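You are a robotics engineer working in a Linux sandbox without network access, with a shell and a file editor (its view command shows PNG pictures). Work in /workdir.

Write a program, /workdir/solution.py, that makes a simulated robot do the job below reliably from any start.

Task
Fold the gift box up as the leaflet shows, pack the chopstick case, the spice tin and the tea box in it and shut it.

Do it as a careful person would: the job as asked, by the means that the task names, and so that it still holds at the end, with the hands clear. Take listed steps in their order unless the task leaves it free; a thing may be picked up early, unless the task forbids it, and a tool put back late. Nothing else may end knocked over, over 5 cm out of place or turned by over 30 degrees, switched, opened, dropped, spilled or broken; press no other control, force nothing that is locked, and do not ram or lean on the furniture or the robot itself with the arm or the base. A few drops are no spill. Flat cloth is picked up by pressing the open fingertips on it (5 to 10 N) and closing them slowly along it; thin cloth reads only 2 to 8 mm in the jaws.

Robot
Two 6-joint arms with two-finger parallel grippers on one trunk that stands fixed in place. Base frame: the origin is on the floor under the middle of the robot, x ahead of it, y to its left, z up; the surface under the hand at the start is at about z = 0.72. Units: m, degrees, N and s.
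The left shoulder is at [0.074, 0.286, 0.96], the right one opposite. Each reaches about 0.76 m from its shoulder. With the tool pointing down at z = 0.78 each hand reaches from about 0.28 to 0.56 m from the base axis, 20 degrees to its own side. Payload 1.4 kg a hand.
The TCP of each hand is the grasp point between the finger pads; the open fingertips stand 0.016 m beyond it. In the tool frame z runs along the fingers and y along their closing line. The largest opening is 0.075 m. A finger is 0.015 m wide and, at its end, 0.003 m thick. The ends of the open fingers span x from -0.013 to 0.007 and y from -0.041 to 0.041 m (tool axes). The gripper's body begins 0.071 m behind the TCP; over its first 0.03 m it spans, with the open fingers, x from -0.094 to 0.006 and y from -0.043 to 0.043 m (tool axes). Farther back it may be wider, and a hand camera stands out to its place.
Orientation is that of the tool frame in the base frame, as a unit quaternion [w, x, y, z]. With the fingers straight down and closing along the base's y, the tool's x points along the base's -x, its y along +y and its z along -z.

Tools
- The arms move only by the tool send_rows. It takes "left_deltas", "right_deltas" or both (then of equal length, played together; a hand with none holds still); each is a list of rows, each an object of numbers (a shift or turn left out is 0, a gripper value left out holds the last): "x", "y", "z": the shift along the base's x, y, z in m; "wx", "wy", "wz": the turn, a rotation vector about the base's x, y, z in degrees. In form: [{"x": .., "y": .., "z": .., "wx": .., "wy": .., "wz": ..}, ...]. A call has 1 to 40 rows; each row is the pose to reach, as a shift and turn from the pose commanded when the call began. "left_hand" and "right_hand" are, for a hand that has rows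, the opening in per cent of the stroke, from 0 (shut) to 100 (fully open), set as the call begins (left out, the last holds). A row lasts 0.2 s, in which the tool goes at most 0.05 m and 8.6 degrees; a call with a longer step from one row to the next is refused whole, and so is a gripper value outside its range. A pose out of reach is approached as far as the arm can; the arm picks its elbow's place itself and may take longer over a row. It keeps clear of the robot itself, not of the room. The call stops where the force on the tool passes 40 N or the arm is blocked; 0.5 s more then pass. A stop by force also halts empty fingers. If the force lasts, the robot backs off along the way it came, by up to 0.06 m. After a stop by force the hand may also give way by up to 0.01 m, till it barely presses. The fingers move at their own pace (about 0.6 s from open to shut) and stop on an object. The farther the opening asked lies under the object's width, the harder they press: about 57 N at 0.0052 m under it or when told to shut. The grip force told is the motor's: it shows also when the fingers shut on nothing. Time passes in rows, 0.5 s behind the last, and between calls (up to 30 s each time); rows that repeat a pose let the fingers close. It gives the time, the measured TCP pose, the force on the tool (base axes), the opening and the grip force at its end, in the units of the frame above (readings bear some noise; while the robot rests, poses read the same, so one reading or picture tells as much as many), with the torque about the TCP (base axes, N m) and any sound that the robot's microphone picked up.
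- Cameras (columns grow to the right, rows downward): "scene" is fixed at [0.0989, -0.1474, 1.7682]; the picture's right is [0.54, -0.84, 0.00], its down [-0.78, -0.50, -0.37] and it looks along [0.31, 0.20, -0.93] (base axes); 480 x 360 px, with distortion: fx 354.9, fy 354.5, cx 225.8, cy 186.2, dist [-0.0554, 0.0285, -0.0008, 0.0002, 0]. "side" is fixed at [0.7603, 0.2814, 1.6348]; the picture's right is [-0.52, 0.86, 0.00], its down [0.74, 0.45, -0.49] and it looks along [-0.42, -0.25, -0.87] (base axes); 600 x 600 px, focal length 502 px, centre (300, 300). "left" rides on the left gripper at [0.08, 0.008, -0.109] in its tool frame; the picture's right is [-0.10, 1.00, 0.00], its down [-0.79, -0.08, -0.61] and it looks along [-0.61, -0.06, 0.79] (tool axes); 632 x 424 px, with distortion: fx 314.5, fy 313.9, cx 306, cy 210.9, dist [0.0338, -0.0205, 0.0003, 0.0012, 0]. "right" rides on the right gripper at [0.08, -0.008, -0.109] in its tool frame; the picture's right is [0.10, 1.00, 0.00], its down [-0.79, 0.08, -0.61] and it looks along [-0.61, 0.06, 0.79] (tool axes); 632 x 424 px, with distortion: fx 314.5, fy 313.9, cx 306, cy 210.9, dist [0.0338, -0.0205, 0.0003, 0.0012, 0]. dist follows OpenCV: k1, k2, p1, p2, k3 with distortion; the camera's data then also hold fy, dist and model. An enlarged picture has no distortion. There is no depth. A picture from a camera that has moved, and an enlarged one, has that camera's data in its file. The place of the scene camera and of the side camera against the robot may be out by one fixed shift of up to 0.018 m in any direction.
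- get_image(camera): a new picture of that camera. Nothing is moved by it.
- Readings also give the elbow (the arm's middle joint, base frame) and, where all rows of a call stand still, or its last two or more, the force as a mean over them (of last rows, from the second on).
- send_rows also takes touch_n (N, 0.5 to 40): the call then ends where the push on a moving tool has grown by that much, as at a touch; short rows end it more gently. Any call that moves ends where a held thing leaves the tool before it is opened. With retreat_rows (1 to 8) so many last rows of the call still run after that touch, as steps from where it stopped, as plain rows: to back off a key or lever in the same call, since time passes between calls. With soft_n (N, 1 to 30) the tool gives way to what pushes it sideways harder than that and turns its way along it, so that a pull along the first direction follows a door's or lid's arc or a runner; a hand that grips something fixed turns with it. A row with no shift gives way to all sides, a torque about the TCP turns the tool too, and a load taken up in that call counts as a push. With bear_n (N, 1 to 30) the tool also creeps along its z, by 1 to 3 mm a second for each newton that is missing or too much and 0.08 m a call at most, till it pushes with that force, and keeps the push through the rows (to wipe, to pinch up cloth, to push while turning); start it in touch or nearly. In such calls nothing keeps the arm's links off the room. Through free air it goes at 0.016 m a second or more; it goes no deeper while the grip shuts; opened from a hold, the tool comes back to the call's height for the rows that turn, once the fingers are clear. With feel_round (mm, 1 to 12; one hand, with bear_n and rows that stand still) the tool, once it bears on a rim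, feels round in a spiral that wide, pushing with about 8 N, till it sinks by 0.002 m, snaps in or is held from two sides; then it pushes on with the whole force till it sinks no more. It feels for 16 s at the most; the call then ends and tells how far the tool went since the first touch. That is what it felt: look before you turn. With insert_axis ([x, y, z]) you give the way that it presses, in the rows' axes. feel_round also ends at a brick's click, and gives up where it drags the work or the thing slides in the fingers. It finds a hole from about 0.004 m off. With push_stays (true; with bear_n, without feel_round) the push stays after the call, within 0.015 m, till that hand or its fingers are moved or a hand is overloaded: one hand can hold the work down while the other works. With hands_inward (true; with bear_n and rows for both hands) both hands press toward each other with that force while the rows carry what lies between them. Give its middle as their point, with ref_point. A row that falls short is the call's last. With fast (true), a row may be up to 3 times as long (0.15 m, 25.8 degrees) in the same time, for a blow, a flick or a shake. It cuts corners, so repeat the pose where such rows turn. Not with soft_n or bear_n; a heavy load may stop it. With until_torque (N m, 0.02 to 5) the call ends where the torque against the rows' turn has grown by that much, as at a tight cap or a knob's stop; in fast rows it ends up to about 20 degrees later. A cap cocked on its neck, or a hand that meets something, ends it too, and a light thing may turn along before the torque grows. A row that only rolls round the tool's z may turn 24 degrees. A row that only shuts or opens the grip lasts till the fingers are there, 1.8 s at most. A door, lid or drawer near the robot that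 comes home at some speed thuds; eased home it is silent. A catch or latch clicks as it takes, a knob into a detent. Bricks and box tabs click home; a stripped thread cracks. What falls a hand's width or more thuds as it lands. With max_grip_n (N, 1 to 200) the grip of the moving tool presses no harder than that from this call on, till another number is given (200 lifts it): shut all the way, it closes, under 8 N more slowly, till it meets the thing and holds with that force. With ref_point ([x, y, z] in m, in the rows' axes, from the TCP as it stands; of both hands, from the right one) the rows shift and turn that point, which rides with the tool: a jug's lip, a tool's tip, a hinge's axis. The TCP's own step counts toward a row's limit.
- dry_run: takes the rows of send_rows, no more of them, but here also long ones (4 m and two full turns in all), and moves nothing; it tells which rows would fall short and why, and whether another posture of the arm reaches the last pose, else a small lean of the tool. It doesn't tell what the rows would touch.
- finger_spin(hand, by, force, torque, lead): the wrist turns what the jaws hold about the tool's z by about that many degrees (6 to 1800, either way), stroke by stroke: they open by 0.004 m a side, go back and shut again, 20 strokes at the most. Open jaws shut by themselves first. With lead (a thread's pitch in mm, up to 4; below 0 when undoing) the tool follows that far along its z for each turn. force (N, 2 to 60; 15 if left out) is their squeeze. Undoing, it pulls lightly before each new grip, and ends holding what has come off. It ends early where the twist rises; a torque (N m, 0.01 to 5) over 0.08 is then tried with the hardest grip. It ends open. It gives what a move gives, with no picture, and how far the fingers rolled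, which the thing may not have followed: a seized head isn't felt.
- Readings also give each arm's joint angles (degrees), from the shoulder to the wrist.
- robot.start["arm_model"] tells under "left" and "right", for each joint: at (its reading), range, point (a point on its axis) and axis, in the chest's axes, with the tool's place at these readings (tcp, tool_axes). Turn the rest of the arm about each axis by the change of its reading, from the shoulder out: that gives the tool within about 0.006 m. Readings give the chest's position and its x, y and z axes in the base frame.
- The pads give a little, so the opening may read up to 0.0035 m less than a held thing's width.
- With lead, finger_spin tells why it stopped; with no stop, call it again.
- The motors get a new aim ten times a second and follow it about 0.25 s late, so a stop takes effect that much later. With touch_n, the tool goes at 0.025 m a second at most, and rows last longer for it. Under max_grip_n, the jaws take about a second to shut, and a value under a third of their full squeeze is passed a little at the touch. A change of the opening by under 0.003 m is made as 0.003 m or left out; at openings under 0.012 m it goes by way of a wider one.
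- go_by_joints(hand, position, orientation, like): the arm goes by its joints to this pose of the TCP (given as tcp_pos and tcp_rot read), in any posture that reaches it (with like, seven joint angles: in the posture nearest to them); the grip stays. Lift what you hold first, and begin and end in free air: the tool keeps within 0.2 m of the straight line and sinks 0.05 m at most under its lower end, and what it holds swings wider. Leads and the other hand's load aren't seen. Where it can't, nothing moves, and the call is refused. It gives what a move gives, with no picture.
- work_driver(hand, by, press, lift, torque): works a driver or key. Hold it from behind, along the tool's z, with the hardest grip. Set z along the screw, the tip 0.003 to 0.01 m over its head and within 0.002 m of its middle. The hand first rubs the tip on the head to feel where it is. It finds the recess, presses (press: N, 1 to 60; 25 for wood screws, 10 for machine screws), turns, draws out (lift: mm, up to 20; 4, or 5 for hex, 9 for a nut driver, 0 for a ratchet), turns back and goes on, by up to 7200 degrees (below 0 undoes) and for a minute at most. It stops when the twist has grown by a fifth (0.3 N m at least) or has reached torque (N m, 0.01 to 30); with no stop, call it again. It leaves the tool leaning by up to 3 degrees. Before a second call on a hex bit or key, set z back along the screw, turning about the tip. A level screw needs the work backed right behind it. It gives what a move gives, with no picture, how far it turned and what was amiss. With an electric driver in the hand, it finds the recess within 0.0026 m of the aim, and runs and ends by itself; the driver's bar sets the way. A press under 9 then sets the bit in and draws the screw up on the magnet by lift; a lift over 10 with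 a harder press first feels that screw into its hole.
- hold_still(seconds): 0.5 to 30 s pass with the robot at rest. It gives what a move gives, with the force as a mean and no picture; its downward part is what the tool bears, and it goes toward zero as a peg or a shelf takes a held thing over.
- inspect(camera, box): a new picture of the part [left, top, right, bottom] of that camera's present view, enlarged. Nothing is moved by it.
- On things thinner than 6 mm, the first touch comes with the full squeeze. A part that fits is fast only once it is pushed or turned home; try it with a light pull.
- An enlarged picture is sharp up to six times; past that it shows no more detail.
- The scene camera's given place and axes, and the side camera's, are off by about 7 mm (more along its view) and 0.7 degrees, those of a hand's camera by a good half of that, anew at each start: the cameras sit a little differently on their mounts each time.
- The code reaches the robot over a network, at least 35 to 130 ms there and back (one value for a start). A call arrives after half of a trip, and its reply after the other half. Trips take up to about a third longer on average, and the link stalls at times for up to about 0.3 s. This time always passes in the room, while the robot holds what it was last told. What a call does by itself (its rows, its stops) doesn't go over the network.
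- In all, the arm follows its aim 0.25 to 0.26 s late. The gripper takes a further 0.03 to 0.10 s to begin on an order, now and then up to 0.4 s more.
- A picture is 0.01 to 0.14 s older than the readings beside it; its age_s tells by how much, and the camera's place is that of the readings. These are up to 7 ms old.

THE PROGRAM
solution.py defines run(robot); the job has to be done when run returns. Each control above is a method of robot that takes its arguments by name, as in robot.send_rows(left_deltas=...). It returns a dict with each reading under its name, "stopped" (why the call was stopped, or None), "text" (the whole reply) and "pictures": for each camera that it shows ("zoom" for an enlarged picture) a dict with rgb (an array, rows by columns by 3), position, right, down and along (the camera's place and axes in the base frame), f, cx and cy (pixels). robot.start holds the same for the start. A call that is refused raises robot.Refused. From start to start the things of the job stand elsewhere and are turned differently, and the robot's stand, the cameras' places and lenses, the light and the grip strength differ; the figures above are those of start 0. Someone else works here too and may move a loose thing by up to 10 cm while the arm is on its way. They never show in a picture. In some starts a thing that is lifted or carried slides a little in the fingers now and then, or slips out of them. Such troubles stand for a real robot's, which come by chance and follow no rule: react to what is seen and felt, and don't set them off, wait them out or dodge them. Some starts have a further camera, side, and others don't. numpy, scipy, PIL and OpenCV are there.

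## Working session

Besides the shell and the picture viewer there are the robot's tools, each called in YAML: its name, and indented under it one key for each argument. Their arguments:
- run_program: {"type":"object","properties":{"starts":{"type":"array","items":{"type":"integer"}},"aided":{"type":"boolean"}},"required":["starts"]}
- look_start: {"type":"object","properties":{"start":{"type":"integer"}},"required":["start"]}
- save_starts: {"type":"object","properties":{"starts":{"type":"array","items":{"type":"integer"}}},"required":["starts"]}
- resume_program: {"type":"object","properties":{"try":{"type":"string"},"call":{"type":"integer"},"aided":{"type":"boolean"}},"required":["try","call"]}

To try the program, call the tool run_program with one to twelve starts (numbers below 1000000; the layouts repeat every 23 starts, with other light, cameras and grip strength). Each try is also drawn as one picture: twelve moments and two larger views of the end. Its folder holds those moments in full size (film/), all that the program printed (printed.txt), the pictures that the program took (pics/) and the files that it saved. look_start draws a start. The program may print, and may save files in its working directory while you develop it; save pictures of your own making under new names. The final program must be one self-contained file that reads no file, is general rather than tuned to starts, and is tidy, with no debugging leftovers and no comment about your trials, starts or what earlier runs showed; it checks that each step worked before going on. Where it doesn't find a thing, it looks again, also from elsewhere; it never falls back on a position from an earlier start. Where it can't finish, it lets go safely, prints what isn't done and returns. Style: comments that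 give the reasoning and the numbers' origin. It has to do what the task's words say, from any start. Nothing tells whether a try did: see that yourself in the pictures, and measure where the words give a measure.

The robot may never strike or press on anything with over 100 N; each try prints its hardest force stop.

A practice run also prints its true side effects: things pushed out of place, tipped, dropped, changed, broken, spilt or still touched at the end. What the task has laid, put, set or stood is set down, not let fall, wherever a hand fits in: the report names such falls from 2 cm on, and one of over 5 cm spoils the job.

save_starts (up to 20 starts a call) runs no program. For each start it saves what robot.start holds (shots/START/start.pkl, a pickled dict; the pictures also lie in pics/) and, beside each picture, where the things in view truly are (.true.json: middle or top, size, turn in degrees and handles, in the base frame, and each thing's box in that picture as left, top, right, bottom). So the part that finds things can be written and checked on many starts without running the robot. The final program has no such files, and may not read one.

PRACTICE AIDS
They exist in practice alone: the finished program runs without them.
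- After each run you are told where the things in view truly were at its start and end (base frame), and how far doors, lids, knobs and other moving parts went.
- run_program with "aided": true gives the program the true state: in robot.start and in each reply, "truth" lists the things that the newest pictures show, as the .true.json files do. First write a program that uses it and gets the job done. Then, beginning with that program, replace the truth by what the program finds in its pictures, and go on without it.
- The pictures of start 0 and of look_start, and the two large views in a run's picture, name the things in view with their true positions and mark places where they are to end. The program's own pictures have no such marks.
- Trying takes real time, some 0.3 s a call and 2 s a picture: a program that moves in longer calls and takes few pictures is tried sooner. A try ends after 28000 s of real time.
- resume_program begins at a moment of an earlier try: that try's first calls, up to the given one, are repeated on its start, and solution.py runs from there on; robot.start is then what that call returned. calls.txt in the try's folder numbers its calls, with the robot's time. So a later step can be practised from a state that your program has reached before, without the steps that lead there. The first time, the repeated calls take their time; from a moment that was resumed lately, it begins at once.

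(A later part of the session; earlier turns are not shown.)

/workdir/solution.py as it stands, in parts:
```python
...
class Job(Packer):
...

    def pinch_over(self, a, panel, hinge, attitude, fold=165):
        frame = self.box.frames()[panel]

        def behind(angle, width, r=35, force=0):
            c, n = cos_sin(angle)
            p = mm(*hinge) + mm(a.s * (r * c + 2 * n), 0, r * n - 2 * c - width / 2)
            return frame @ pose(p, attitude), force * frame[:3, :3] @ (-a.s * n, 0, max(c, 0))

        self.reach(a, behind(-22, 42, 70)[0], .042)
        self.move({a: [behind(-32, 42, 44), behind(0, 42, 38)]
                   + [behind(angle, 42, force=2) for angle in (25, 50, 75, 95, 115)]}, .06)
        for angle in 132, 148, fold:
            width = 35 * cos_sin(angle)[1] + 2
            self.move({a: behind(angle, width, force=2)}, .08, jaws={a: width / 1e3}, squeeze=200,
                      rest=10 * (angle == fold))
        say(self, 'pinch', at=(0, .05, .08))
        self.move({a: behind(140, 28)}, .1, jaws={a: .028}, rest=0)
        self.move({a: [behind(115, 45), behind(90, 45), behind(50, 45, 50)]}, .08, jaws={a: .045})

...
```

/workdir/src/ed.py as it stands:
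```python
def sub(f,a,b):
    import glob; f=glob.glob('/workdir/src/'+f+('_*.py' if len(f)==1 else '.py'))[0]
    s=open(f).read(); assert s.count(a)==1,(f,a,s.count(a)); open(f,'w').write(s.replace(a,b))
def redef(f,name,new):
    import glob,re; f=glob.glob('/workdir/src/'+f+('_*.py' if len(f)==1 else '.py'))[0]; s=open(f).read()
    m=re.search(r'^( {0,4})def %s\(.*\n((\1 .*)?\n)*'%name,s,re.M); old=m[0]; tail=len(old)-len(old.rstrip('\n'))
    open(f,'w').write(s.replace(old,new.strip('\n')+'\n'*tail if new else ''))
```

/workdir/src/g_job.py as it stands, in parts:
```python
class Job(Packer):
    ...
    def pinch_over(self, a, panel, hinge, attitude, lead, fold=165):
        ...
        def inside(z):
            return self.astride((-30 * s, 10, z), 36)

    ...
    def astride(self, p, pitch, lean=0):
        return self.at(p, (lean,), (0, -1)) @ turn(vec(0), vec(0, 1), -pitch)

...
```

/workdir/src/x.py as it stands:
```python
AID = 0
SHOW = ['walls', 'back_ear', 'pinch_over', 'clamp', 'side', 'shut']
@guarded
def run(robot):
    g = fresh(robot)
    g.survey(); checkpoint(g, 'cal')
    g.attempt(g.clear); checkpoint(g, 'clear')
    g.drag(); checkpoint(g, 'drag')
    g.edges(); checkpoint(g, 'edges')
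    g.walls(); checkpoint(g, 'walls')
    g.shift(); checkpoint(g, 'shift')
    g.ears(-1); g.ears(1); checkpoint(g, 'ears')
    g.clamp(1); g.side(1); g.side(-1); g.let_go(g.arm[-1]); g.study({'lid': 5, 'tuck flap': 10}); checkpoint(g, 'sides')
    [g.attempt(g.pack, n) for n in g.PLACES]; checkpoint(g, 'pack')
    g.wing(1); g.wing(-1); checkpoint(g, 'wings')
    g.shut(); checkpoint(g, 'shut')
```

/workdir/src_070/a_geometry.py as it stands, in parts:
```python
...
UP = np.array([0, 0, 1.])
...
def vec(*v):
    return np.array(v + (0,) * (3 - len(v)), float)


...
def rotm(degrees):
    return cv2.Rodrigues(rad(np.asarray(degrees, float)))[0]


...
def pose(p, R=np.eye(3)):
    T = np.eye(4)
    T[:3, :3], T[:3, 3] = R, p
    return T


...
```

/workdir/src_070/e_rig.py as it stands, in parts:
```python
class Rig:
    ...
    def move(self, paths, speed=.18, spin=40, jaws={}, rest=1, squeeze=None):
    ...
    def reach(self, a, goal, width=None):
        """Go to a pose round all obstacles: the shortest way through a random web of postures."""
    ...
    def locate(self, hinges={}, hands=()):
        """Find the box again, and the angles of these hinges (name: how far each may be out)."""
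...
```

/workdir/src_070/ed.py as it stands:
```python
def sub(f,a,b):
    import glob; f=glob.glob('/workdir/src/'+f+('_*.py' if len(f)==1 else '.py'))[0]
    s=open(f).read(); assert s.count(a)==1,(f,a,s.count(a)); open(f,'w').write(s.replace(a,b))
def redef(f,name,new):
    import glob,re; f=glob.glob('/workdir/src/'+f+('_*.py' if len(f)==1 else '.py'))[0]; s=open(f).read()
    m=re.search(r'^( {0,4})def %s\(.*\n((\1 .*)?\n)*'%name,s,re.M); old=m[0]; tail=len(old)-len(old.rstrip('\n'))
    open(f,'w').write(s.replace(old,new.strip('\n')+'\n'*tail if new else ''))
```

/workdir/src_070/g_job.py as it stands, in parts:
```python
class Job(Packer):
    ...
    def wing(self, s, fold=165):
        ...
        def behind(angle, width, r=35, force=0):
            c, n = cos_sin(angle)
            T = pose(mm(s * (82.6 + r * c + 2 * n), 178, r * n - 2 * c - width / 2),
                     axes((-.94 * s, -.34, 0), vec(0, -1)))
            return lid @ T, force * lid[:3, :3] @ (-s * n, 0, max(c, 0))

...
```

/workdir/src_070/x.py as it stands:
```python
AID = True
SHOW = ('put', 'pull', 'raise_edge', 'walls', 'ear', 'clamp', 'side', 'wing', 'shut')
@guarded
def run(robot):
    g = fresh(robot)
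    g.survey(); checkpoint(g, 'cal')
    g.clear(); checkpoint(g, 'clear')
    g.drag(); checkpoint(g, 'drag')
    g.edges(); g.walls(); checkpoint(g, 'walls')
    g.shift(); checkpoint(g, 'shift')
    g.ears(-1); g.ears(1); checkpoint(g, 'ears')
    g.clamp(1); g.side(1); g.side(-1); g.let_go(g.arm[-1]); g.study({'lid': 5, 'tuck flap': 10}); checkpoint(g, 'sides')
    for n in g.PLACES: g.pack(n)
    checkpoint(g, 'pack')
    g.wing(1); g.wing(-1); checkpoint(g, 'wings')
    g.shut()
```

```bash
cd /workdir/src && cat g_job.py
```

```text
class Job(Packer):
    def at(self, p, lean, camera, pad=(0,)):
        z = rotm(np.cross(vec(*lean), UP)) @ -UP
        return self.box.T @ pose(mm(*p), axes(z, vec(*camera))) @ pose(-mm(*pad))

    def push(self, *force):
        return self.box.T[:3, :3] @ vec(*force)

    def expect(self, angles):
        self.box = self.box.posed(angles=angles)

    def rise(self, a, z):
        self.move({a: [a.wanted, raised(a.wanted, TABLE + z - a.wanted[2, 3])]})

    def let_go(self, a):
        self.move({a: a.wanted})
        self.set_jaws(a, .03)
        self.rise(a, .085)

    def withdraw(self):
        for a in self.both:
            if gap(a.wanted, a.park)[0] > .01:
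                self.move({a: a.tip})
                if a.load and a.width > a.load.width - .006:
                    self.put(a, a.source, .025)
                a.load = None
                self.set_jaws(a, a.width + .012)
                with contextlib.suppress(Failed):
                    self.move({a: raised(a.wanted, .03) @ pose(-.03 * UP)}, .08)
        self.park()

    def attempt(self, step, *arguments):
        for tries_left in 3, 2, 1, 0:
            try:
                return step(*arguments)
            except Failed as reason:
                print(f'{step.__name__}: {reason}')
                self.withdraw()
                if not tries_left:
                    raise

    def survey(self):
        self.find_blank()
        for name in GOODS:
            with contextlib.suppress(Failed):
                self.find(name)
        for a in self.both:
            self.calibrate(a)

    def presser(self, a, p):
        return pose(p, axes(.3 * (unit(a.outward(p)) + (0, a.s, 0)) - UP, vec(0, -a.s)))

    def drag(self):
        s = np.sign(self.box.T[1, 1])
        goal, flat = pose(self.site + mm(0, -35 * s), axes(UP, vec(s))), self.box.posed(np.eye(4))
        spots = table_grid(mm(0, 80, 2), (.2, .18), .02).reshape(-1, 3)
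        for angle in range(0, 360, 45):
            spots = spots[np.isfinite(flat.hit(UP, spots + .013 * vec(*cos_sin(angle)) - UP))]
        for _ in range(8):
            self.locate()
            start = self.box.T
            if np.less(gap(start, goal), (.015, 5)).all():
                return
            here, there = (apply(T, mm(0, 45)) for T in (start, goal))
            for share in 1, .75, .5, .3, 0:
                tracks = np.array([apply(pose((there - here) * t) @ turn(here, rotv(goal @ inv(start)), share * t)
                                         @ start, spots) for t in np.linspace(0, 1, 7)])
                room = {}
                for a in self.both:
                    out = a.outward(tracks)
                    room[a] = np.min([.24 - out[..., 1] * a.s, out[..., 0] - .19, .5 - norm(out, axis=2),
                                      tracks[..., 0] - self.bounds[0] - .03], (0, 1))
                if min(map(max, room.values())) > 0:
                    break
            paths = {}
            for a in self.both:
                track = tracks[:, room[a].argmax()]
                poses = [self.presser(a, p) for p in track]
                ways = np.gradient(track, axis=0)
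                forces = 8 * (.45 * ways / (norm(ways, axis=1, keepdims=True) + 3e-4) - UP)
                paths[a] = [(poses[0], -8 * UP), *zip(poses, forces), (poses[-1], -8 * UP), poses[-1],
                            raised(poses[-1], .04)]
                self.reach(a, raised(poses[0], .02), 0)
            log('drag', rotv(goal @ inv(start))[2], share, *[spots[r.argmax()][:2] * 1e3 for r in room.values()])
            self.locate()
            if np.less(gap(start, self.box.T), (.006, 2)).all():
                self.move({a: path[0][0] for a, path in paths.items()}, .04, rest=0)
                self.move(paths, .08)
                self.box = self.box.posed(pose(there - here) @ turn(here, rotv(goal @ inv(start)), share) @ start)
        raise Failed('the flat box does not follow the hands')

    def raise_edge(self, lifter, x, hinge, length, hold):
        holder, out, camera = self.arm[-lifter.s], vec(0, np.sign(hinge)), vec(-np.sign(self.box.T[1, 1]))

        def finger(r, z):
            return self.at(vec(x, hinge, z) + (r + 3) * out, 10 * out - 6 * camera, camera - .1 * out, (4,))

        def held(shift, z):
            return self.at(vec(x, hold, z) + shift * out, 40 * out, camera)

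        def force(outward, up):
            return self.push(*outward * out + up * UP)

        for _ in range(5):
            self.reach(holder, held(0, 15), 0)
            self.reach(lifter, finger(length + 5, 20), 0)
            self.locate()
            foot = finger(length + 5, 0)
            self.move({holder: [held(0, 2), (held(0, 2), force(0, -7))], lifter: [foot, (foot, force(0, -8))]}, .03)
            self.move({holder: (held(8, 2), force(7, -9))}, .015)
            self.move({holder: (held(5, 2), force(7, -18)), lifter: (foot, force(-8, -8))})
            crease = lifter.tip[:3, 3] - force(length, 0) / 1e3
            self.move({lifter: [(finger(length * c + 4, length * n + 1), force(-8 * c, 2 - 8 * n))
                                for c, n in map(cos_sin, range(0, 56, 11))]}, .03)
            short = length - 1e3 * norm(lifter.tip[:3, 3] - crease)
            say(self, 'lifted %.0f' % short)
            self.move({holder: (held(5, 2), force(0, -10)), lifter: [lifter.wanted, finger(length + 15, length)]}, .06)
            self.rise(holder, .02)
            if short < 7:
                return
        raise Failed('the edge slips off the finger')

    def edges(self):
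        s = np.sign(self.box.T[1, 1])
        self.raise_edge(self.arm[-s], 0, 227.6, 55.2, 143)
        self.expect({'tuck flap': 20})
        self.raise_edge(self.arm[s], 28 * s, -56, 61.6, 29)
        self.expect({'front wall': 20})

    def walls(self):
        s = np.sign(self.box.T[1, 1])
        front, back = self.arm[s], self.arm[-s]

        def finger(y, z, lean):
            return self.at((20 * s, y, z), (0, lean), (-s,), (-2,))

        def behind(w, r, angle, lean=45):
            c, n = cos_sin(angle)
            return finger(w * (56 + r * c + 4 * n), r * n - 4 * c, -w * np.interp(angle, (95, 130), (lean, 36)))

        self.reach(back, finger(29, 15, -40), 0)
        self.reach(front, finger(-140, 40, 45), 0)
        self.locate()
        self.move({back: [finger(29, 2, -40), (finger(29, 2, -40), -10 * UP)]}, .03)
        self.move({front: [behind(-1, 80, 8), behind(-1, 52, 12)] + [behind(-1, 50, d) for d in range(25, 146, 20)]
                   + [(behind(-1, 50, 145), -7 * UP)]}, .08)
        self.move({back: [back.wanted, raised(back.wanted, .07), finger(310, 50, -45)]})
        self.move({back: [behind(1, 250, 2.6), behind(1, 204, 3), behind(1, 200, 15)]}, .08)
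        self.move({back: [behind(1, 200, d) for d in range(30, 121, 15)]}, .12, rest=12)
        say(self, 'arc')
        self.move({back: [behind(1, 200, d) for d in range(105, 44, -15)] + [behind(1, 130, 25, 66)]})
        self.move({back: behind(1, 50, 42, 66)}, .08)
        say(self, 'low')
        self.move({back: [behind(1, 50, 55, 55)] + [(behind(1, 50, d), self.push(0, *cos_sin(d + 90)) * 3)
                                                    for d in range(70, 146, 15)] + [(behind(1, 50, 145), -7 * UP)],
                   front: [(front.wanted, self.push(0, force, -7)) for force in (0, 2, 3, 3, 3, 2, 1, 0)]}, .06)
        say(self, 'over')
        self.call('hold_still', seconds=12)
        for a, w, y in (back, 1, 180), (front, -1, -110):
            self.move({a: [behind(w, 50, d) for d in range(145, 84, -15)] + [finger(y, 65, -45 * w)]}, .08)
        self.expect({'front wall': 88, 'back wall': 78, 'lid': -4})
        self.study({'front wall': 10, 'back wall': 10, 'lid': 5, 'tuck flap': 10})

    def shift(self):
        goal = pose((max(self.site[0], self.home[0] + .415), *self.site[1:]), rotm(-90 * UP))
        for _ in range(5):
            if np.less(gap(self.box.T, goal), (.012, 4)).all():
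                return
            options, start = [], self.box.T
            for a in self.both:
                clearance = self.gauge(a, 0)
                for side in -1, 1:
                    grip, track = inv(start) @ self.at((25 * side, -56, 42), (0,), (side,)), []
                    for t in np.linspace(0, 1, 11):
                        B = blend(start, goal, t)
                        if (a.room(B @ grip) < 8 or a.outward(B[:3, 3]) @ B[:3, 1] < 0
                                or clearance(a.solve(B @ grip)[0])[2] < 0):
                            break
                        track.append(B @ grip)
                        options.append((len(track), -abs(a.solve(track[0])[0] - a.q).max(), a, track, grip))
            *_, a, track, grip = max(options, key=lambda option: option[:2])
            self.park(self.arm[-a.s])
            self.reach(a, raised(track[0], .045), .045)
            self.locate()
            if np.less(gap(start, self.box.T), (.006, 3)).all():
                self.move({a: track[0]}, .08)
                self.grip(a, 12)
                self.move({a: track}, .1, 30)
                say(self, 'shifted %s %d' % (a.hand, len(track)))
                self.let_go(a)
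                self.box = self.box.posed(track[-1] @ inv(grip))
                self.study({'front wall': 5, 'back wall': 5, 'lid': 3, 'tuck flap': 5})
        raise Failed('the box does not follow the hand')

    def pinch_over(self, a, panel, hinge, attitude, lead, fold=165):
        frame = self.box.frames()[panel]

        def behind(angle, width, r=35, force=0):
            c, n = cos_sin(angle)
            p = mm(*hinge) + mm(a.s * (r * c + 2 * n), 0, r * n - 2 * c - width / 2)
            R = rotm(np.interp(angle, (40, 100), (lead, 0)) * np.cross(attitude[:, 2], UP)) @ attitude
            return frame @ pose(p, R), force * frame[:3, :3] @ (-a.s * n, 0, max(c, 0))

        self.reach(a, behind(-22, 42, 70)[0], .042)
        self.move({a: [behind(-32, 42, 44), behind(0, 42, 38)]
                   + [behind(angle, 42, force=2) for angle in (25, 50, 75, 95, 115)]}, .06)
        say(self, 'round', at=(0, .05, .08))
        for angle in 132, 148, fold:
            width = 35 * cos_sin(angle)[1] + 2
            self.move({a: behind(angle, width, force=2)}, .08, jaws={a: width / 1e3}, squeeze=200,
                      rest=10 * (angle == fold))
        say(self, 'pinch', at=(0, .05, .08))
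        self.move({a: behind(140, 28)}, .1, jaws={a: .028}, rest=0)
        self.move({a: [behind(115, 45), behind(90, 45), behind(50, 45, 50)]}, .08, jaws={a: .045})

    def back_ear(self, a):
        s, wall = a.s, self.box.frames()['back wall']

        def behind(angle, r=35):
            (c, n), t = cos_sin(angle), np.interp(angle, (40, 160), (0, 1))
            way = vec(*cos_sin(20 * t)) * (-s, 1, 0)
            return pose(apply(wall, mm(s * (88.4 + r * c + 4 * n), 90 - 18 * t, r * n - 5 * c - 3)),
                        rotm(self.push(10)) @ self.at((0,), (57 - 9 * t) * way, -way)[:3, :3])

        back = pose(self.push(0, .025))
        self.reach(a, back @ behind(0, 75), 0)
        self.move({a: [back @ behind(0, 41), behind(0, 39)] + [behind(d) for d in range(20, 161, 20)]}, .08, rest=15)
        say(self, 'ear')
        self.move({a: [behind(135), behind(110), behind(85), behind(30, 90)]}, .08)

    def ears(self, s):
        a, holder = self.arm[s], self.arm[-s]

        def inside(z):
            return self.astride((-30 * s, 10, z), 36)

        self.reach(holder, inside(75), .06)
        self.locate()
        self.move({holder: [inside(75), inside(14)]})
        self.move({holder: [inside(4), (inside(4), -20 * UP)]}, .03)
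        self.locate()
        self.back_ear(a)
        self.expect({f'{SIDE[s]} back ear': 88})
        self.pinch_over(a, 'front wall', (88.4 * s, -77), axes((-.74 * s, .67, 0), vec(0, 1)), 24)
        self.expect({f'{SIDE[s]} front ear': 90})
        self.rise(holder, .075)
        self.study({'front wall': 8, 'back wall': 8, 'lid': 3, **{f'{SIDE[s]} {end} ear': 15 for end in END.values()}})

    def astride(self, p, pitch, lean=0):
        return self.at(p, (lean,), (0, -1)) @ turn(vec(0), vec(0, 1), -pitch)

    def clamp(self, s):
        a, holder = self.arm[s], self.arm[-s]

        def end(z):
            return self.astride((-88.4 * s, 10, z), 36)

        def prod(x, y, z):
            return self.at((x * s, y, z), (-55 * s,), (s,))

        self.reach(holder, end(78), .04)
        self.locate()
        self.move({holder: [end(78), end(14)]}, .1)
        self.move({holder: [end(5), (end(3), -10 * UP)]}, .03, jaws={holder: .025})
        self.reach(a, prod(66, -95, 40), 0)
        self.move({a: [prod(66, -60, 40), prod(66, -85, 40)]}, .05)
        self.reach(a, prod(116, 145, 100))
        self.move({a: prod(116, 88, 100)}, .06)
        self.move({holder: end(7)})
        self.grip(holder, 45)
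        self.move({a: [prod(116, 105, 100), prod(160, 105, 100)]})
        self.expect({'front wall': 87, 'back wall': 87})
        say(self, 'clamped')

    def side(self, s):
        a, holder = self.arm[s], self.arm[-s]

        def finger(x, z, lean, width=0):
            return self.astride((x * s, -3, z), 34, -lean * s) @ pose(mm(0, -s * width / 2))

        def behind(r, angle):
            c, n = cos_sin(angle)
            return finger(90.7 + r * c + 4 * n, r * n - 4 * c, 45)

        def over(angle, width, lean):
            (c, n), r = cos_sin(angle), np.interp(angle, (60, 180), (26, 42))
            return (finger(89 - r * n + 3 * c, 63 + r * c + 2 * n, lean, width),
                    90 / r * self.push(-s * max(c, 0), 0, -n))

        def jaws(x, z, lean):
            return self.astride((x * s, 10, z), 38, lean * s)

        self.set_jaws(holder, 0, 45)
        self.locate()
        self.reach(a, behind(155, 8), 0)
        level = holder.wanted
        self.move({holder: (turn(apply(self.box.T, mm(-91 * s)), self.box.T[:3, 1], -8 * s) @ level, -4 * UP)}, spin=10)
        self.move({a: behind(113, 8)}, .06)
        self.move({holder: (level, -12 * UP), a: behind(113, 12)}, spin=10)
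        self.move({a: [behind(113, 20), behind(113, 30)]}, .06)
        say(self, 'under')
        self.move({a: [behind(*m) for m in ((113, 45), (108, 60), (94, 75), (88, 85), (88, 93))]}, .08)
        say(self, 'up')
        self.move({a: [over(25, 0, 45), over(45, 0, 35), over(55, 0, 20), over(65, 0, 5)]}, .05)
        for width in 14, 28, 42:
            self.move({a: over(65, width, 5)}, jaws={a: width / 1e3}, rest=0)
        say(self, 'open')
        self.move({a: [over(80, 42, 8), over(98, 42, 10), over(115, 42, 10)]}, .05)
        self.move({a: over(135, 36, 0)}, .08, jaws={a: .036})
        say(self, 'in')
        self.move({a: jaws(70, 14, 4)}, .05, jaws={a: .044})
        self.move({a: jaws(78, 10, 6)}, .03, jaws={a: .027})
        self.heard.clear()
        self.move({a: jaws(89, 12, 6)}, .03, jaws={a: 0}, squeeze=30, rest=6)
        say(self, 'shut')
        self.expect({f'{SIDE[s]} {part}': 90 for part in ('outer wall', 'wall top', 'inner wall')})
        self.let_go(holder)
        self.park(holder)
        T, axis = self.astride((88.4 * s, 12, 8), 38), self.push(0, -s)
        for lean in 9, 12, 15, 18:
            if self.heard.count('click') < 2:
                self.move({a: (turn(apply(self.box.T, mm(85 * s, 0, 35)), axis, lean) @ T, -15 * UP, 1.4 * axis)},
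                          spin=15, squeeze=25, rest=3)
                say(self, 'pry')
        self.move({a: [(T, -15 * UP), T]}, spin=15)
        if self.heard.count('click') < 2:
            raise Failed('the tabs have not clicked')

    def wing(self, s):
        a, holder = self.arm[s], self.arm[-s]

        def grip(back=0):
            return (self.box.frames()['tuck flap'] @ pose(mm(-52 * s, 262, .8), axes((.87 * s, -.5, 0), vec(0, 1)))
                    @ pose(-back * UP))

        self.reach(holder, grip(.05), .05)
        self.locate()
        self.move({holder: [grip(.05), grip()]}, .08)
        self.grip(holder, 20)
        self.move({holder: (grip(), -8 * UP)})
        self.pinch_over(a, 'lid', (82.6 * s, 178), axes((-.94 * s, -.34, 0), vec(0, -1)), 0)
        self.expect({f'{SIDE[s]} lid wing': 90})
        self.move({holder: holder.wanted})
        self.set_jaws(holder, .04)
        self.move({holder: grip(.05)}, .1)
        self.study({'lid': 5, 'tuck flap': 10, f'{SIDE[s]} lid wing': 15})

    def shut(self):
        a = self.arm[1]
        lid0, tuck0 = self.box.angle['lid'], self.box.angle['tuck flap']

        def touch(panel, r, lid, tuck, pitch, pad, force):
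            R = rotm(pitch * self.box.T[:3, 0]) @ self.at((0,), (-25,), (1,))[:3, :3]
            p = apply(self.box.posed(angles={'lid': lid, 'tuck flap': tuck}).frames()[panel], mm(0, 227.6 + r))
            return pose(p, R) @ pose(-mm(*pad)), -force * UP

        def edge(lid, tuck, force):
            return touch('tuck flap', 55, lid0 + lid, max(tuck, tuck0), 52, (-5, 34.5, -17), force)

        def face(lid, tuck, pitch, width, force):
            return touch('tuck flap', 35, lid, tuck, pitch, (2, width / 2 + 1), force)

        def top(lid, pitch, width, force):
            return touch('lid', -35, lid, 0, pitch, (2, -width / 2), force)

        self.reach(a, raised(edge(0, 0, 0)[0], .02), .056)
        self.locate()
        for width, path in (
                (56, [edge(0, 0, 0), edge(2, tuck0 + 5, 1), edge(4, 40, 2), edge(6, 52, 2.5), edge(7, 62, 2.5)]),
                (56, [face(lid0 + 8, 75, 42, 56, 2), face(lid0 + 10, 90, 28, 56, 1.5),
                      face(lid0 + 13, 102, 14, 56, 1.5), face(10, 112, 0, 56, 1.5), face(20, 112, 0, 56, 1.5)]),
                (46, [face(25, 112, 0, 46, 1.5)]),
                (37, [face(30, 114, 0, 37, 1.5)] + [face(lid, 114, lid - 33, 37, 1) for lid in (35, 45, 54)]),
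                (37, [face(lid, 114, lid - 33, 37, 1) for lid in (60, 67)] + [top(70, 20, 37, 2), top(74, 0, 37, 2)]),
                (48, [top(80, 0, 48, 3), top(86, 0, 48, 4), top(92, 0, 48, 6)])):
            self.move({a: path}, .04, 20, jaws={a: width / 1e3}, squeeze=200)
            say(self, 'shut', at=(0, 0, .1), cam='side', size=.34)
        self.call('hold_still', seconds=6)
        self.move({a: [a.wanted, raised(a.wanted, .05)]}, .05)
        self.expect({'lid': 90, 'tuck flap': 90})
        self.study({'lid': 5})
```

```bash
cd /workdir/src && SHOW=back_ear,pinch_over,clamp,side,shut ./mk 072_start8/shift && cat x.py && cat ../dev/sheet.py
```

```text
AID = 0
SHOW = ['back_ear', 'pinch_over', 'clamp', 'side', 'shut']
@guarded
def run(robot):
    g = restore(robot, '072_start8/cp_shift.pkl')
    g.ears(-1); g.ears(1); checkpoint(g, 'ears')
    g.clamp(1); g.side(1); g.side(-1); g.let_go(g.arm[-1]); g.study({'lid': 5, 'tuck flap': 10}); checkpoint(g, 'sides')
    [g.attempt(g.pack, n) for n in g.PLACES]; checkpoint(g, 'pack')
    g.wing(1); g.wing(-1); checkpoint(g, 'wings')
    g.shut(); checkpoint(g, 'shut')
import sys,pickle,glob,numpy as np,cv2
from PIL import Image
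# sheet.py run [cols width] [filter: call numbers a-b, or tags]
def load(run):
    L=[];f=open(sorted(glob.glob(f'/workdir/runs/{run}*'))[-1]+'/log.pkl','rb')
    while True:
        try:L.append(pickle.load(f))
        except EOFError:return L
if __name__=='__main__':
    L=load(sys.argv[1]);cols=int(sys.argv[2]);W=int(sys.argv[3]);F=sys.argv[4:]
    def ok(l):
        for f in F:
            if f.replace('-','').isdigit():
                a=f.split('-')
                if int(a[0])<=l['n']<=int(a[-1]):return True
            elif l['tag'].startswith(f):return True
        return not F
    ims=[];L=[l for l in L if ok(l)];H=int(W*max(l['pic']['rgb'].shape[0]/l['pic']['rgb'].shape[1] for l in L))
    for l in L:
        im=l['pic']['rgb'];im=cv2.resize(im,(W,int(W*im.shape[0]/im.shape[1])),interpolation=cv2.INTER_AREA);im=(255*(im/255)**.7).astype('u1')
        o=np.zeros((H,W,3),'u1');o[:len(im)]=im[:H];cv2.putText(o,'%d %s'%(l['n'],l['tag']),(3,16),0,.55,(255,255,0),2);ims.append(o)
    ims+=[0*ims[0]]*(-len(ims)%cols)
    Image.fromarray(np.vstack([np.hstack(ims[i:i+cols]) for i in range(0,len(ims),cols)])).save('/workdir/dev/t.png')
```

resume_program:
  try: "072_start8"
  call: 182
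  aided: true

```text
start 8: the program ran to its end; ended at 482 s after 54 calls; force stops 0; side effects: gift box is still touched; gift box left side is still touched; picture: runs/073_start8/film.png
truly, at the start (base frame, m): gift box middle [0.478, 0.076, 0.721], turned -72.0 degrees; chopstick case middle [0.542, 0.48, 0.728], turned -37.0 degrees; gift box inside top [0.482, 0.078, 0.722], turned -72.0 degrees; spice tin middle [0.408, -0.256, 0.729], turned -64.0 degrees; tea box middle [0.666, -0.179, 0.729], turned 104.0 degrees; gift box right front ear middle [0.431, -0.057, 0.721], turned to -0.0 degrees (shut 90.0, open 0.0); gift box front wall middle [0.395, 0.05, 0.721], turned to 0.0 degrees (shut 90.0, open 0.0); gift box right outer wall middle [0.515, -0.04, 0.721], turned to -0.0 degrees (shut 90.0, open 0.0); gift box right wall top middle [0.525, -0.072, 0.721], turned to 0.0 degrees (shut 90.0, open 0.0); gift box right inner wall middle [0.535, -0.103, 0.721], turned to 0.0 degrees (shut 90.0, open 0.0); gift box left front ear middle [0.363, 0.159, 0.721], turned to -0.0 degrees (shut 90.0, open 0.0); gift box left wall top middle [0.431, 0.225, 0.721], turned to 0.0 degrees (shut 90.0, open 0.0); gift box left inner wall middle [0.421, 0.256, 0.721], turned to 0.0 degrees (shut 90.0, open 0.0); gift box left outer wall middle [0.441, 0.193, 0.721], turned to -0.0 degrees (shut 90.0, open 0.0); gift box right back ear middle [0.594, -0.006, 0.721], turned to 0.0 degrees (shut 90.0, open 0.0); gift box back wall middle [0.561, 0.103, 0.721], turned to -0.0 degrees (shut 90.0, open 0.0)
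truly, at the end (base frame, m): gift box middle [0.46, 0.002, 0.721], turned -92.0 degrees; chopstick case middle [0.542, 0.48, 0.728], turned -37.0 degrees; gift box inside top [0.464, 0.002, 0.722], turned -92.0 degrees; spice tin middle [0.388, -0.371, 0.729], turned 0.0 degrees; tea box middle [0.593, -0.311, 0.729], turned 104.0 degrees; gift box left outer wall middle [0.465, 0.124, 0.721], turned to -0.0 degrees (shut 90.0, open 0.0); gift box right front ear middle [0.402, -0.109, 0.75], turned to 2.6 degrees (shut 90.0, open 0.0); gift box left back ear middle [0.508, 0.09, 0.758], turned to 87.2 degrees (shut 90.0, open 0.0); gift box left front ear middle [0.41, 0.117, 0.75], turned to 2.3 degrees (shut 90.0, open 0.0); gift box left wall top middle [0.466, 0.157, 0.721], turned to 1.0 degrees (shut 90.0, open 0.0); gift box front wall middle [0.405, 0.004, 0.752], turned to 90.3 degrees (shut 90.0, open 0.0); gift box left inner wall middle [0.467, 0.19, 0.722], turned to 0.0 degrees (shut 90.0, open 0.0); gift box right outer wall middle [0.456, -0.12, 0.721], turned to 0.0 degrees (shut 90.0, open 0.0); gift box back wall middle [0.528, 0.0, 0.75], turned to 68.0 degrees (shut 90.0, open 0.0); gift box right wall top middle [0.455, -0.153, 0.721], turned to 0.5 degrees (shut 90.0, open 0.0); gift box right back ear middle [0.501, -0.089, 0.758], turned to 88.1 degrees (shut 90.0, open 0.0)
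truly, parts that move: gift box right front ear turns from 90 (shut) to 0 (open) degrees: -0 at the start, -24.2 to 11.3 on the way, 2.6 at the end; gift box front wall turns from 90 (shut) to 0 (open) degrees: 0 at the start, 0 to 150.9 on the way, 90.3 at the end; gift box right outer wall turns from 90 (shut) to 0 (open) degrees: -0 at the start, -0 to 0.6 on the way, 0 at the end; gift box right wall top turns from 90 (shut) to 0 (open) degrees: 0 at the start, -0.1 to 0.6 on the way, 0.5 at the end; gift box right inner wall turns from 90 (shut) to 0 (open) degrees: 0 at the start, 0 to 0.1 on the way, 0.1 at the end; gift box left front ear turns from 90 (shut) to 0 (open) degrees: -0 at the start, -24.2 to 15.4 on the way, 2.3 at the end; gift box left wall top turns from 90 (shut) to 0 (open) degrees: 0 at the start, 0 to 1.4 on the way, 1 at the end; gift box left inner wall turns from 90 (shut) to 0 (open) degrees: 0 at the start, 0 to 0 on the way, 0 at the end
```

```bash
cd /workdir && src/l; python3 dev/sheet.py 073 3 420 round pinch ear
```

```text
== 073_start8
#184 locate 292 0.87 err [0.3 -0.1 0.2] lfe 0/-10 rfe 0/-10
#187 locate 291 0.86 err [0.1 0.4 0.2] lfe 0/-10 rfe 0/-10
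#190 ear L [-57 45 17] e[0 -3 -2] R [29 6 4] e[-1 -3 0] w60 | bw=68 lbe=155 lfe=-10 lid=-8 rfe=-10 | box 420 2 -90
#194 round L [-77 -61 21] e[-1 -14 -2] w42 R [31 14 5] e[1 5 1] w60 | bw=68 fw=98 lbe=87 lfe=15 rfe=-10 | box 433 -1 -95
#198 pinch L [-54 -51 24] e[1 1 2] w11 R [31 14 5] e[1 5 1] w60 | bw=68 fw=98 lbe=87 lfe=13 lid=-8 rfe=-10 | box 433 -1 -95
#206 locate 565 0.73 err [0.4 -0. 0.4] fw 87 bw 68 lid -8 lfe 90/2 lbe 87
#208 locate 321 0.88 err [0.2 0. 0.1] lfe 90/2 rfe 0/-10
#211 locate 323 0.88 err [0.2 0.1 0.1] lfe 90/2 rfe 0/-10
#214 ear L [-30 5 0] e[0 -5 -4] w60 R [58 46 18] e[1 -4 -2] | bw=66 lbe=87 lfe=2 rbe=157 rfe=-10 | box 443 2 -101
#218 round L [-32 16 0] e[-2 6 -4] w60 R [76 -57 20] e[1 -11 -2] w42 | bw=66 fw=96 lbe=87 lfe=2 rfe=8 | box 458 2 -94
#222 pinch L [-32 16 0] e[-2 6 -4] w60 R [55 -53 23] e[0 0 1] w12 | bw=66 fw=93 lbe=87 lfe=2 lid=-8 rfe=3 | box 458 2 -94
#230 locate 590 0.69 err [0.3 0.7 0.1] fw 92 bw 68 lid -8 lfe 90/2 rfe 90 rbe 89
CHECKPOINT ears 230 t=464 09:52:52
#232 locate 318 0.92 err [0.2 0.5 0.3] lfe 90/2
[('run', 1402), ('clamp', 1192), ('reach', 652)] Failed('the right hand cannot reach')
```

View /workdir/dev/t.png

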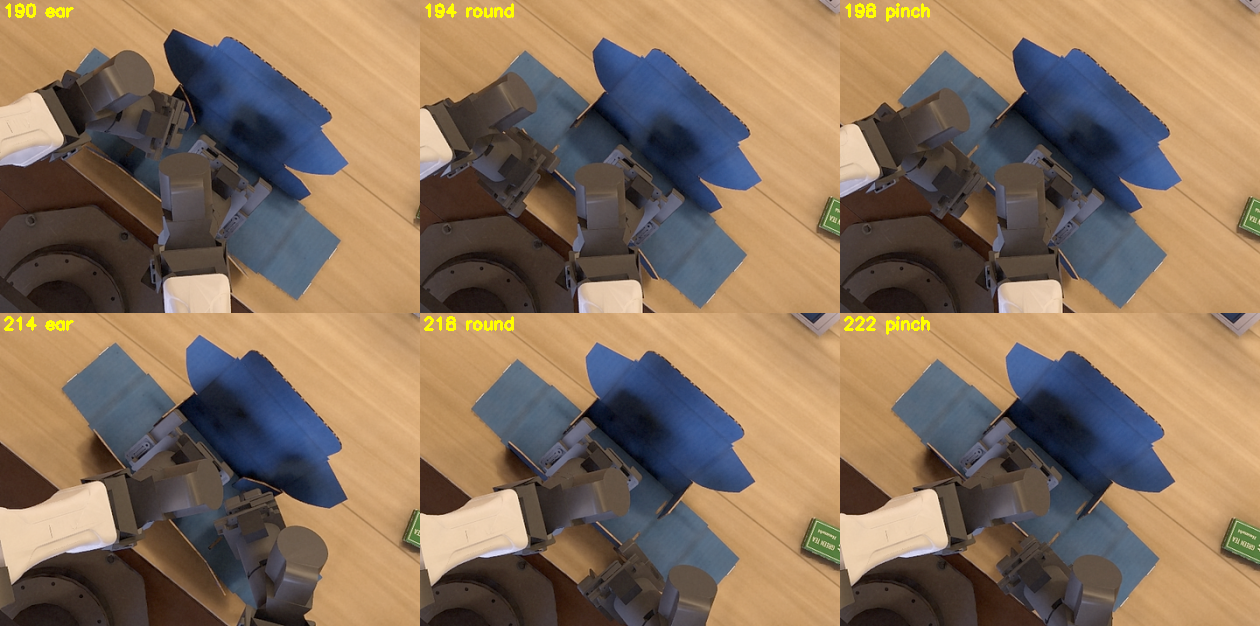

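```bash
cd /workdir/src
python3 - <<'E'
from ed import *
sub('g','''        def inside(z):
            return self.astride((-30 * s, 10, z), 36)

        self.reach(holder, inside(75), .06)
        self.locate()
        self.move({holder: [inside(75), inside(14)]})
        self.move({holder: [inside(4), (inside(4), -20 * UP)]}, .03)
''','''        def inside(y, z):
            return self.astride((-30 * s, y, z), 36)

        self.reach(holder, inside(10, 75), .06)
        self.locate()
        self.move({holder: [inside(10, 75), inside(10, 14)]})
        self.move({holder: [inside(-10, 9), inside(-12, 4), (inside(-12, 4), -20 * UP)]}, .03)
''')
sub('g',"def pinch_over(self, a, panel, hinge, attitude, lead, fold=165):","def pinch_over(self, a, panel, hinge, attitude, fold=165):")
sub('g','''            R = rotm(np.interp(angle, (40, 100), (lead, 0)) * np.cross(attitude[:, 2], UP)) @ attitude
            return frame @ pose(p, R), force''','''            return frame @ pose(p, attitude), force''')
sub('g',"vec(0, 1)), 24)","vec(0, 1)))")
sub('g',"vec(0, -1)), 0)","vec(0, -1)))")
E
SHOW=back_ear,pinch_over,clamp,side,shut ./mk 072_start8/shift
```

```text
(no output)
```

resume_program:
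  try: "072_start8"
  call: 182
  aided: true

```text
start 8: the program ran to its end; ended at 577 s after 124 calls; force stops 1, the hardest at 114 N; side effects: none; picture: runs/074_start8/film.png
truly, at the start (base frame, m): gift box middle [0.478, 0.076, 0.721], turned -72.0 degrees; chopstick case middle [0.542, 0.48, 0.728], turned -37.0 degrees; gift box inside top [0.482, 0.078, 0.722], turned -72.0 degrees; spice tin middle [0.408, -0.256, 0.729], turned -64.0 degrees; tea box middle [0.666, -0.179, 0.729], turned 104.0 degrees; gift box right front ear middle [0.431, -0.057, 0.721], turned to -0.0 degrees (shut 90.0, open 0.0); gift box front wall middle [0.395, 0.05, 0.721], turned to 0.0 degrees (shut 90.0, open 0.0); gift box right outer wall middle [0.515, -0.04, 0.721], turned to -0.0 degrees (shut 90.0, open 0.0); gift box right wall top middle [0.525, -0.072, 0.721], turned to 0.0 degrees (shut 90.0, open 0.0); gift box right inner wall middle [0.535, -0.103, 0.721], turned to 0.0 degrees (shut 90.0, open 0.0); gift box left front ear middle [0.363, 0.159, 0.721], turned to -0.0 degrees (shut 90.0, open 0.0); gift box left wall top middle [0.431, 0.225, 0.721], turned to 0.0 degrees (shut 90.0, open 0.0); gift box left inner wall middle [0.421, 0.256, 0.721], turned to 0.0 degrees (shut 90.0, open 0.0); gift box left outer wall middle [0.441, 0.193, 0.721], turned to -0.0 degrees (shut 90.0, open 0.0); gift box right back ear middle [0.594, -0.006, 0.721], turned to 0.0 degrees (shut 90.0, open 0.0); gift box back wall middle [0.561, 0.103, 0.721], turned to -0.0 degrees (shut 90.0, open 0.0)
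truly, at the end (base frame, m): gift box middle [0.455, -0.06, 0.762], turned -82.0 degrees; chopstick case middle [0.542, 0.48, 0.728], turned -37.0 degrees; gift box inside top [0.459, -0.059, 0.763], turned -82.0 degrees; spice tin middle [0.388, -0.371, 0.729], turned 0.0 degrees; tea box middle [0.593, -0.311, 0.729], turned 104.0 degrees; gift box left wall top middle [0.435, 0.08, 0.742], turned to 29.1 degrees (shut 90.0, open 0.0); gift box left inner wall middle [0.436, 0.072, 0.773], turned to 61.7 degrees (shut 90.0, open 0.0); gift box left outer wall middle [0.439, 0.05, 0.731], turned to 45.2 degrees (shut 90.0, open 0.0); gift box left back ear middle [0.473, 0.038, 0.748], turned to 86.3 degrees (shut 90.0, open 0.0); gift box left front ear middle [0.412, 0.027, 0.748], turned to 89.9 degrees (shut 90.0, open 0.0); gift box left lid wing middle [0.5, 0.096, 0.819], turned to 0.1 degrees (shut 90.0, open 0.0); gift box back wall middle [0.51, -0.038, 0.79], turned to 88.3 degrees (shut 90.0, open 0.0); gift box front wall middle [0.398, -0.054, 0.789], turned to 91.1 degrees (shut 90.0, open 0.0); gift box lid middle [0.514, 0.002, 0.866], turned to -7.5 degrees (shut 90.0, open 0.0); gift box tuck flap middle [0.512, 0.039, 0.938], turned to 19.4 degrees (shut 90.0, open 0.0); gift box right inner wall middle [0.464, -0.121, 0.829], turned to 92.3 degrees (shut 90.0, open 0.0)
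truly, parts that move: gift box right front ear turns from 90 (shut) to 0 (open) degrees: -0 at the start, -10.5 to 167.5 on the way, 89.5 at the end; gift box front wall turns from 90 (shut) to 0 (open) degrees: 0 at the start, 0 to 91.3 on the way, 91.1 at the end; gift box right outer wall turns from 90 (shut) to 0 (open) degrees: -0 at the start, -0 to 90.4 on the way, 89.6 at the end; gift box right wall top turns from 90 (shut) to 0 (open) degrees: 0 at the start, -0.1 to 88.2 on the way, 87.1 at the end; gift box right inner wall turns from 90 (shut) to 0 (open) degrees: 0 at the start, 0 to 110.2 on the way, 92.3 at the end; gift box left front ear turns from 90 (shut) to 0 (open) degrees: -0 at the start, -10.5 to 168.3 on the way, 89.9 at the end; gift box left wall top turns from 90 (shut) to 0 (open) degrees: 0 at the start, 0 to 100.2 on the way, 29.1 at the end; gift box left inner wall turns from 90 (shut) to 0 (open) degrees: 0 at the start, 0 to 92.7 on the way, 61.7 at the end
```

```bash
cd /workdir && src/l
```

```text
== 074_start8
#184 locate 292 0.87 err [0.3 -0.1 0.2] rfe 0/-10
#187 locate 296 0.90 err [0.2 0.2 0.2] lfe 0/-10 rfe 0/-10
#190 ear L [-57 44 18] e[0 -3 -2] R [34 -15 3] e[4 -3 -1] w60 | bw=68 fw=84 lbe=154 lfe=-10 lid=-8 rfe=-10 | box 420 2 -90
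#194 round L [-72 -44 27] e[4 2 4] w42 R [35 -15 3] e[4 -3 -1] w60 | bw=68 fw=84 lbe=87 lfe=122 rfe=-10 | box 420 2 -90
#198 pinch L [-56 -54 20] e[0 -1 -2] w11 R [34 -14 3] e[4 -2 -1] w60 | bw=68 fw=84 lbe=87 lfe=168 rfe=-10 | box 421 2 -90
#206 locate 525 0.69 err [0.5 -0. -0.1] fw 86 bw 68 lid -8 lfe 90 lbe 88
#208 locate 331 0.93 err [0.5 0.1 0.1] rfe 0/-10
#211 locate 314 0.94 err [0.3 0.1 0.2] rfe 0/-10
#214 ear L [-30 -19 -1] e[-2 -7 -5] w60 R [55 49 21] e[-1 -1 0] | bw=66 fw=82 lbe=87 lfe=85 lid=-8 rbe=161 rfe=-10 | box 420 3 -91
#218 round L [-30 -18 -1] e[-2 -7 -5] w60 R [70 -43 27] e[-5 4 4] w42 | bw=66 fw=82 lbe=87 lfe=85 rfe=124 | box 420 3 -91
#222 pinch L [-30 -17 0] e[-2 -5 -4] w60 R [57 -52 22] e[2 1 -1] w11 | bw=66 fw=82 lbe=87 lfe=85 rfe=168 | box 422 4 -90
#230 locate 570 0.69 err [0. -0.3 0.4] fw 84 bw 66 lid -8 rfe 95 rbe 92
CHECKPOINT ears 230 t=456 09:56:52
#232 locate 358 0.95 err [0.4 -0.2 -0. ]
#243 clamped L [-89 9 8] e[0 0 1] w1 R [164 106 99] e[4 1 -1] | bw=87 | box 423 5 -90
#245 locate 263 0.84 err [0.3 0.2 0.3]
#251 under L [-89 5 5] e[0 -2 -2] w1 R [194 -3 51] e[3 0 -2] | bw=87 rfe=93 riw=8 row=22 rwt=9 | box 425 6 -89
#253 up L [-88 6 5] e[0 -2 -1] w1 R [92 -2 90] e[2 1 1] | rfe=93 riw=4 rwt=4 | box 425 6 -89
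#258 open L [-88 6 5] e[0 -2 -1] w1 R [79 -6 70] e[-8 -3 -4] w42 | rfe=93 riw=9 row=83 rwt=82 | box 425 6 -89
#261 in L [-88 6 4] e[0 -2 -2] w1 R [76 -4 36] e[-3 -1 -3] w37 | riw=61 rwt=81 | box 425 6 -89
!264 stopped in row 4 (right hand): the held thing left the tool; the commanded pose is now the measured one
#266 shut L [-89 7 4] e[-1 -1 -3] w2 R [85 12 13] e[-4 2 1] w6 | riw=110 rwt=70 | box 427 9 -89 tilt 1
#272 pry R [84 13 9] e[-8 1 0] w8 | lbe=87 lid=-8 riw=106 rwt=74 | box 430 13 -88
#274 pry R [82 16 9] e[-12 4 0] w10 | lbe=87 lid=-8 riw=100 rwt=80 | box 433 17 -87
!275 heard: click, click
#276 pry R [83 17 9] e[-12 5 -1] w13 | lbe=87 lid=-8 riw=93 rwt=88 | box 433 17 -87
#279 locate 172 0.76 err [-0.3 1.1 -0.3] rfe 95/90
#285 under L [-192 -3 51] e[-1 0 -2] R [90 7 7] e[-1 3 -1] w5 | liw=8 low=23 lwt=9 riw=93 rwt=87 | box 433 8 -89
#287 up L [-92 -5 86] e[-2 -2 -2] R [90 7 8] e[-1 4 0] w5 | liw=4 lwt=4 riw=93 rwt=87 | box 433 8 -89
#292 open L [-76 -10 69] e[11 -7 -6] w42 R [89 7 8] e[-2 3 0] w5 | lbe=87 liw=9 low=67 lwt=96 riw=93 rwt=88 | box 433 8 -89
#295 in L [-75 -1 63] e[4 2 24] w37 R [92 9 7] e[1 5 -1] w5 | lfe=94 liw=52 low=69 lwt=60 riw=93 rwt=88 | box 439 5 -91
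#299 shut L [-62 31 62] e[27 22 50] R [97 15 8] e[7 11 0] w6 | lbe=97 lfe=99 liw=77 low=70 lwt=37 | box 452 -1 -96
#305 pry L [-91 61 55] e[2 49 46] | lbe=95 lfe=96 liw=44 low=68 lwt=66 lid=-8 rwt=87 tf=19 | box 451 0 -96 tilt 31
!306 stopped in row 1 (left hand): the force on the tool passed its limit at 114 N (the readings are from after the stop); the commanded pose is now the me
[('run', 1401), ('side', 1246), ('move', 591), ('play', 615)] Failed('stopped in row 1 (left hand): the force on the tool passed its limit at 114 N (the readings are from
```

```bash
cd /workdir && python3 dev/sheet.py 074 4 400 253 258 261 266 287 292 295 299
```

```text
(no output)
```

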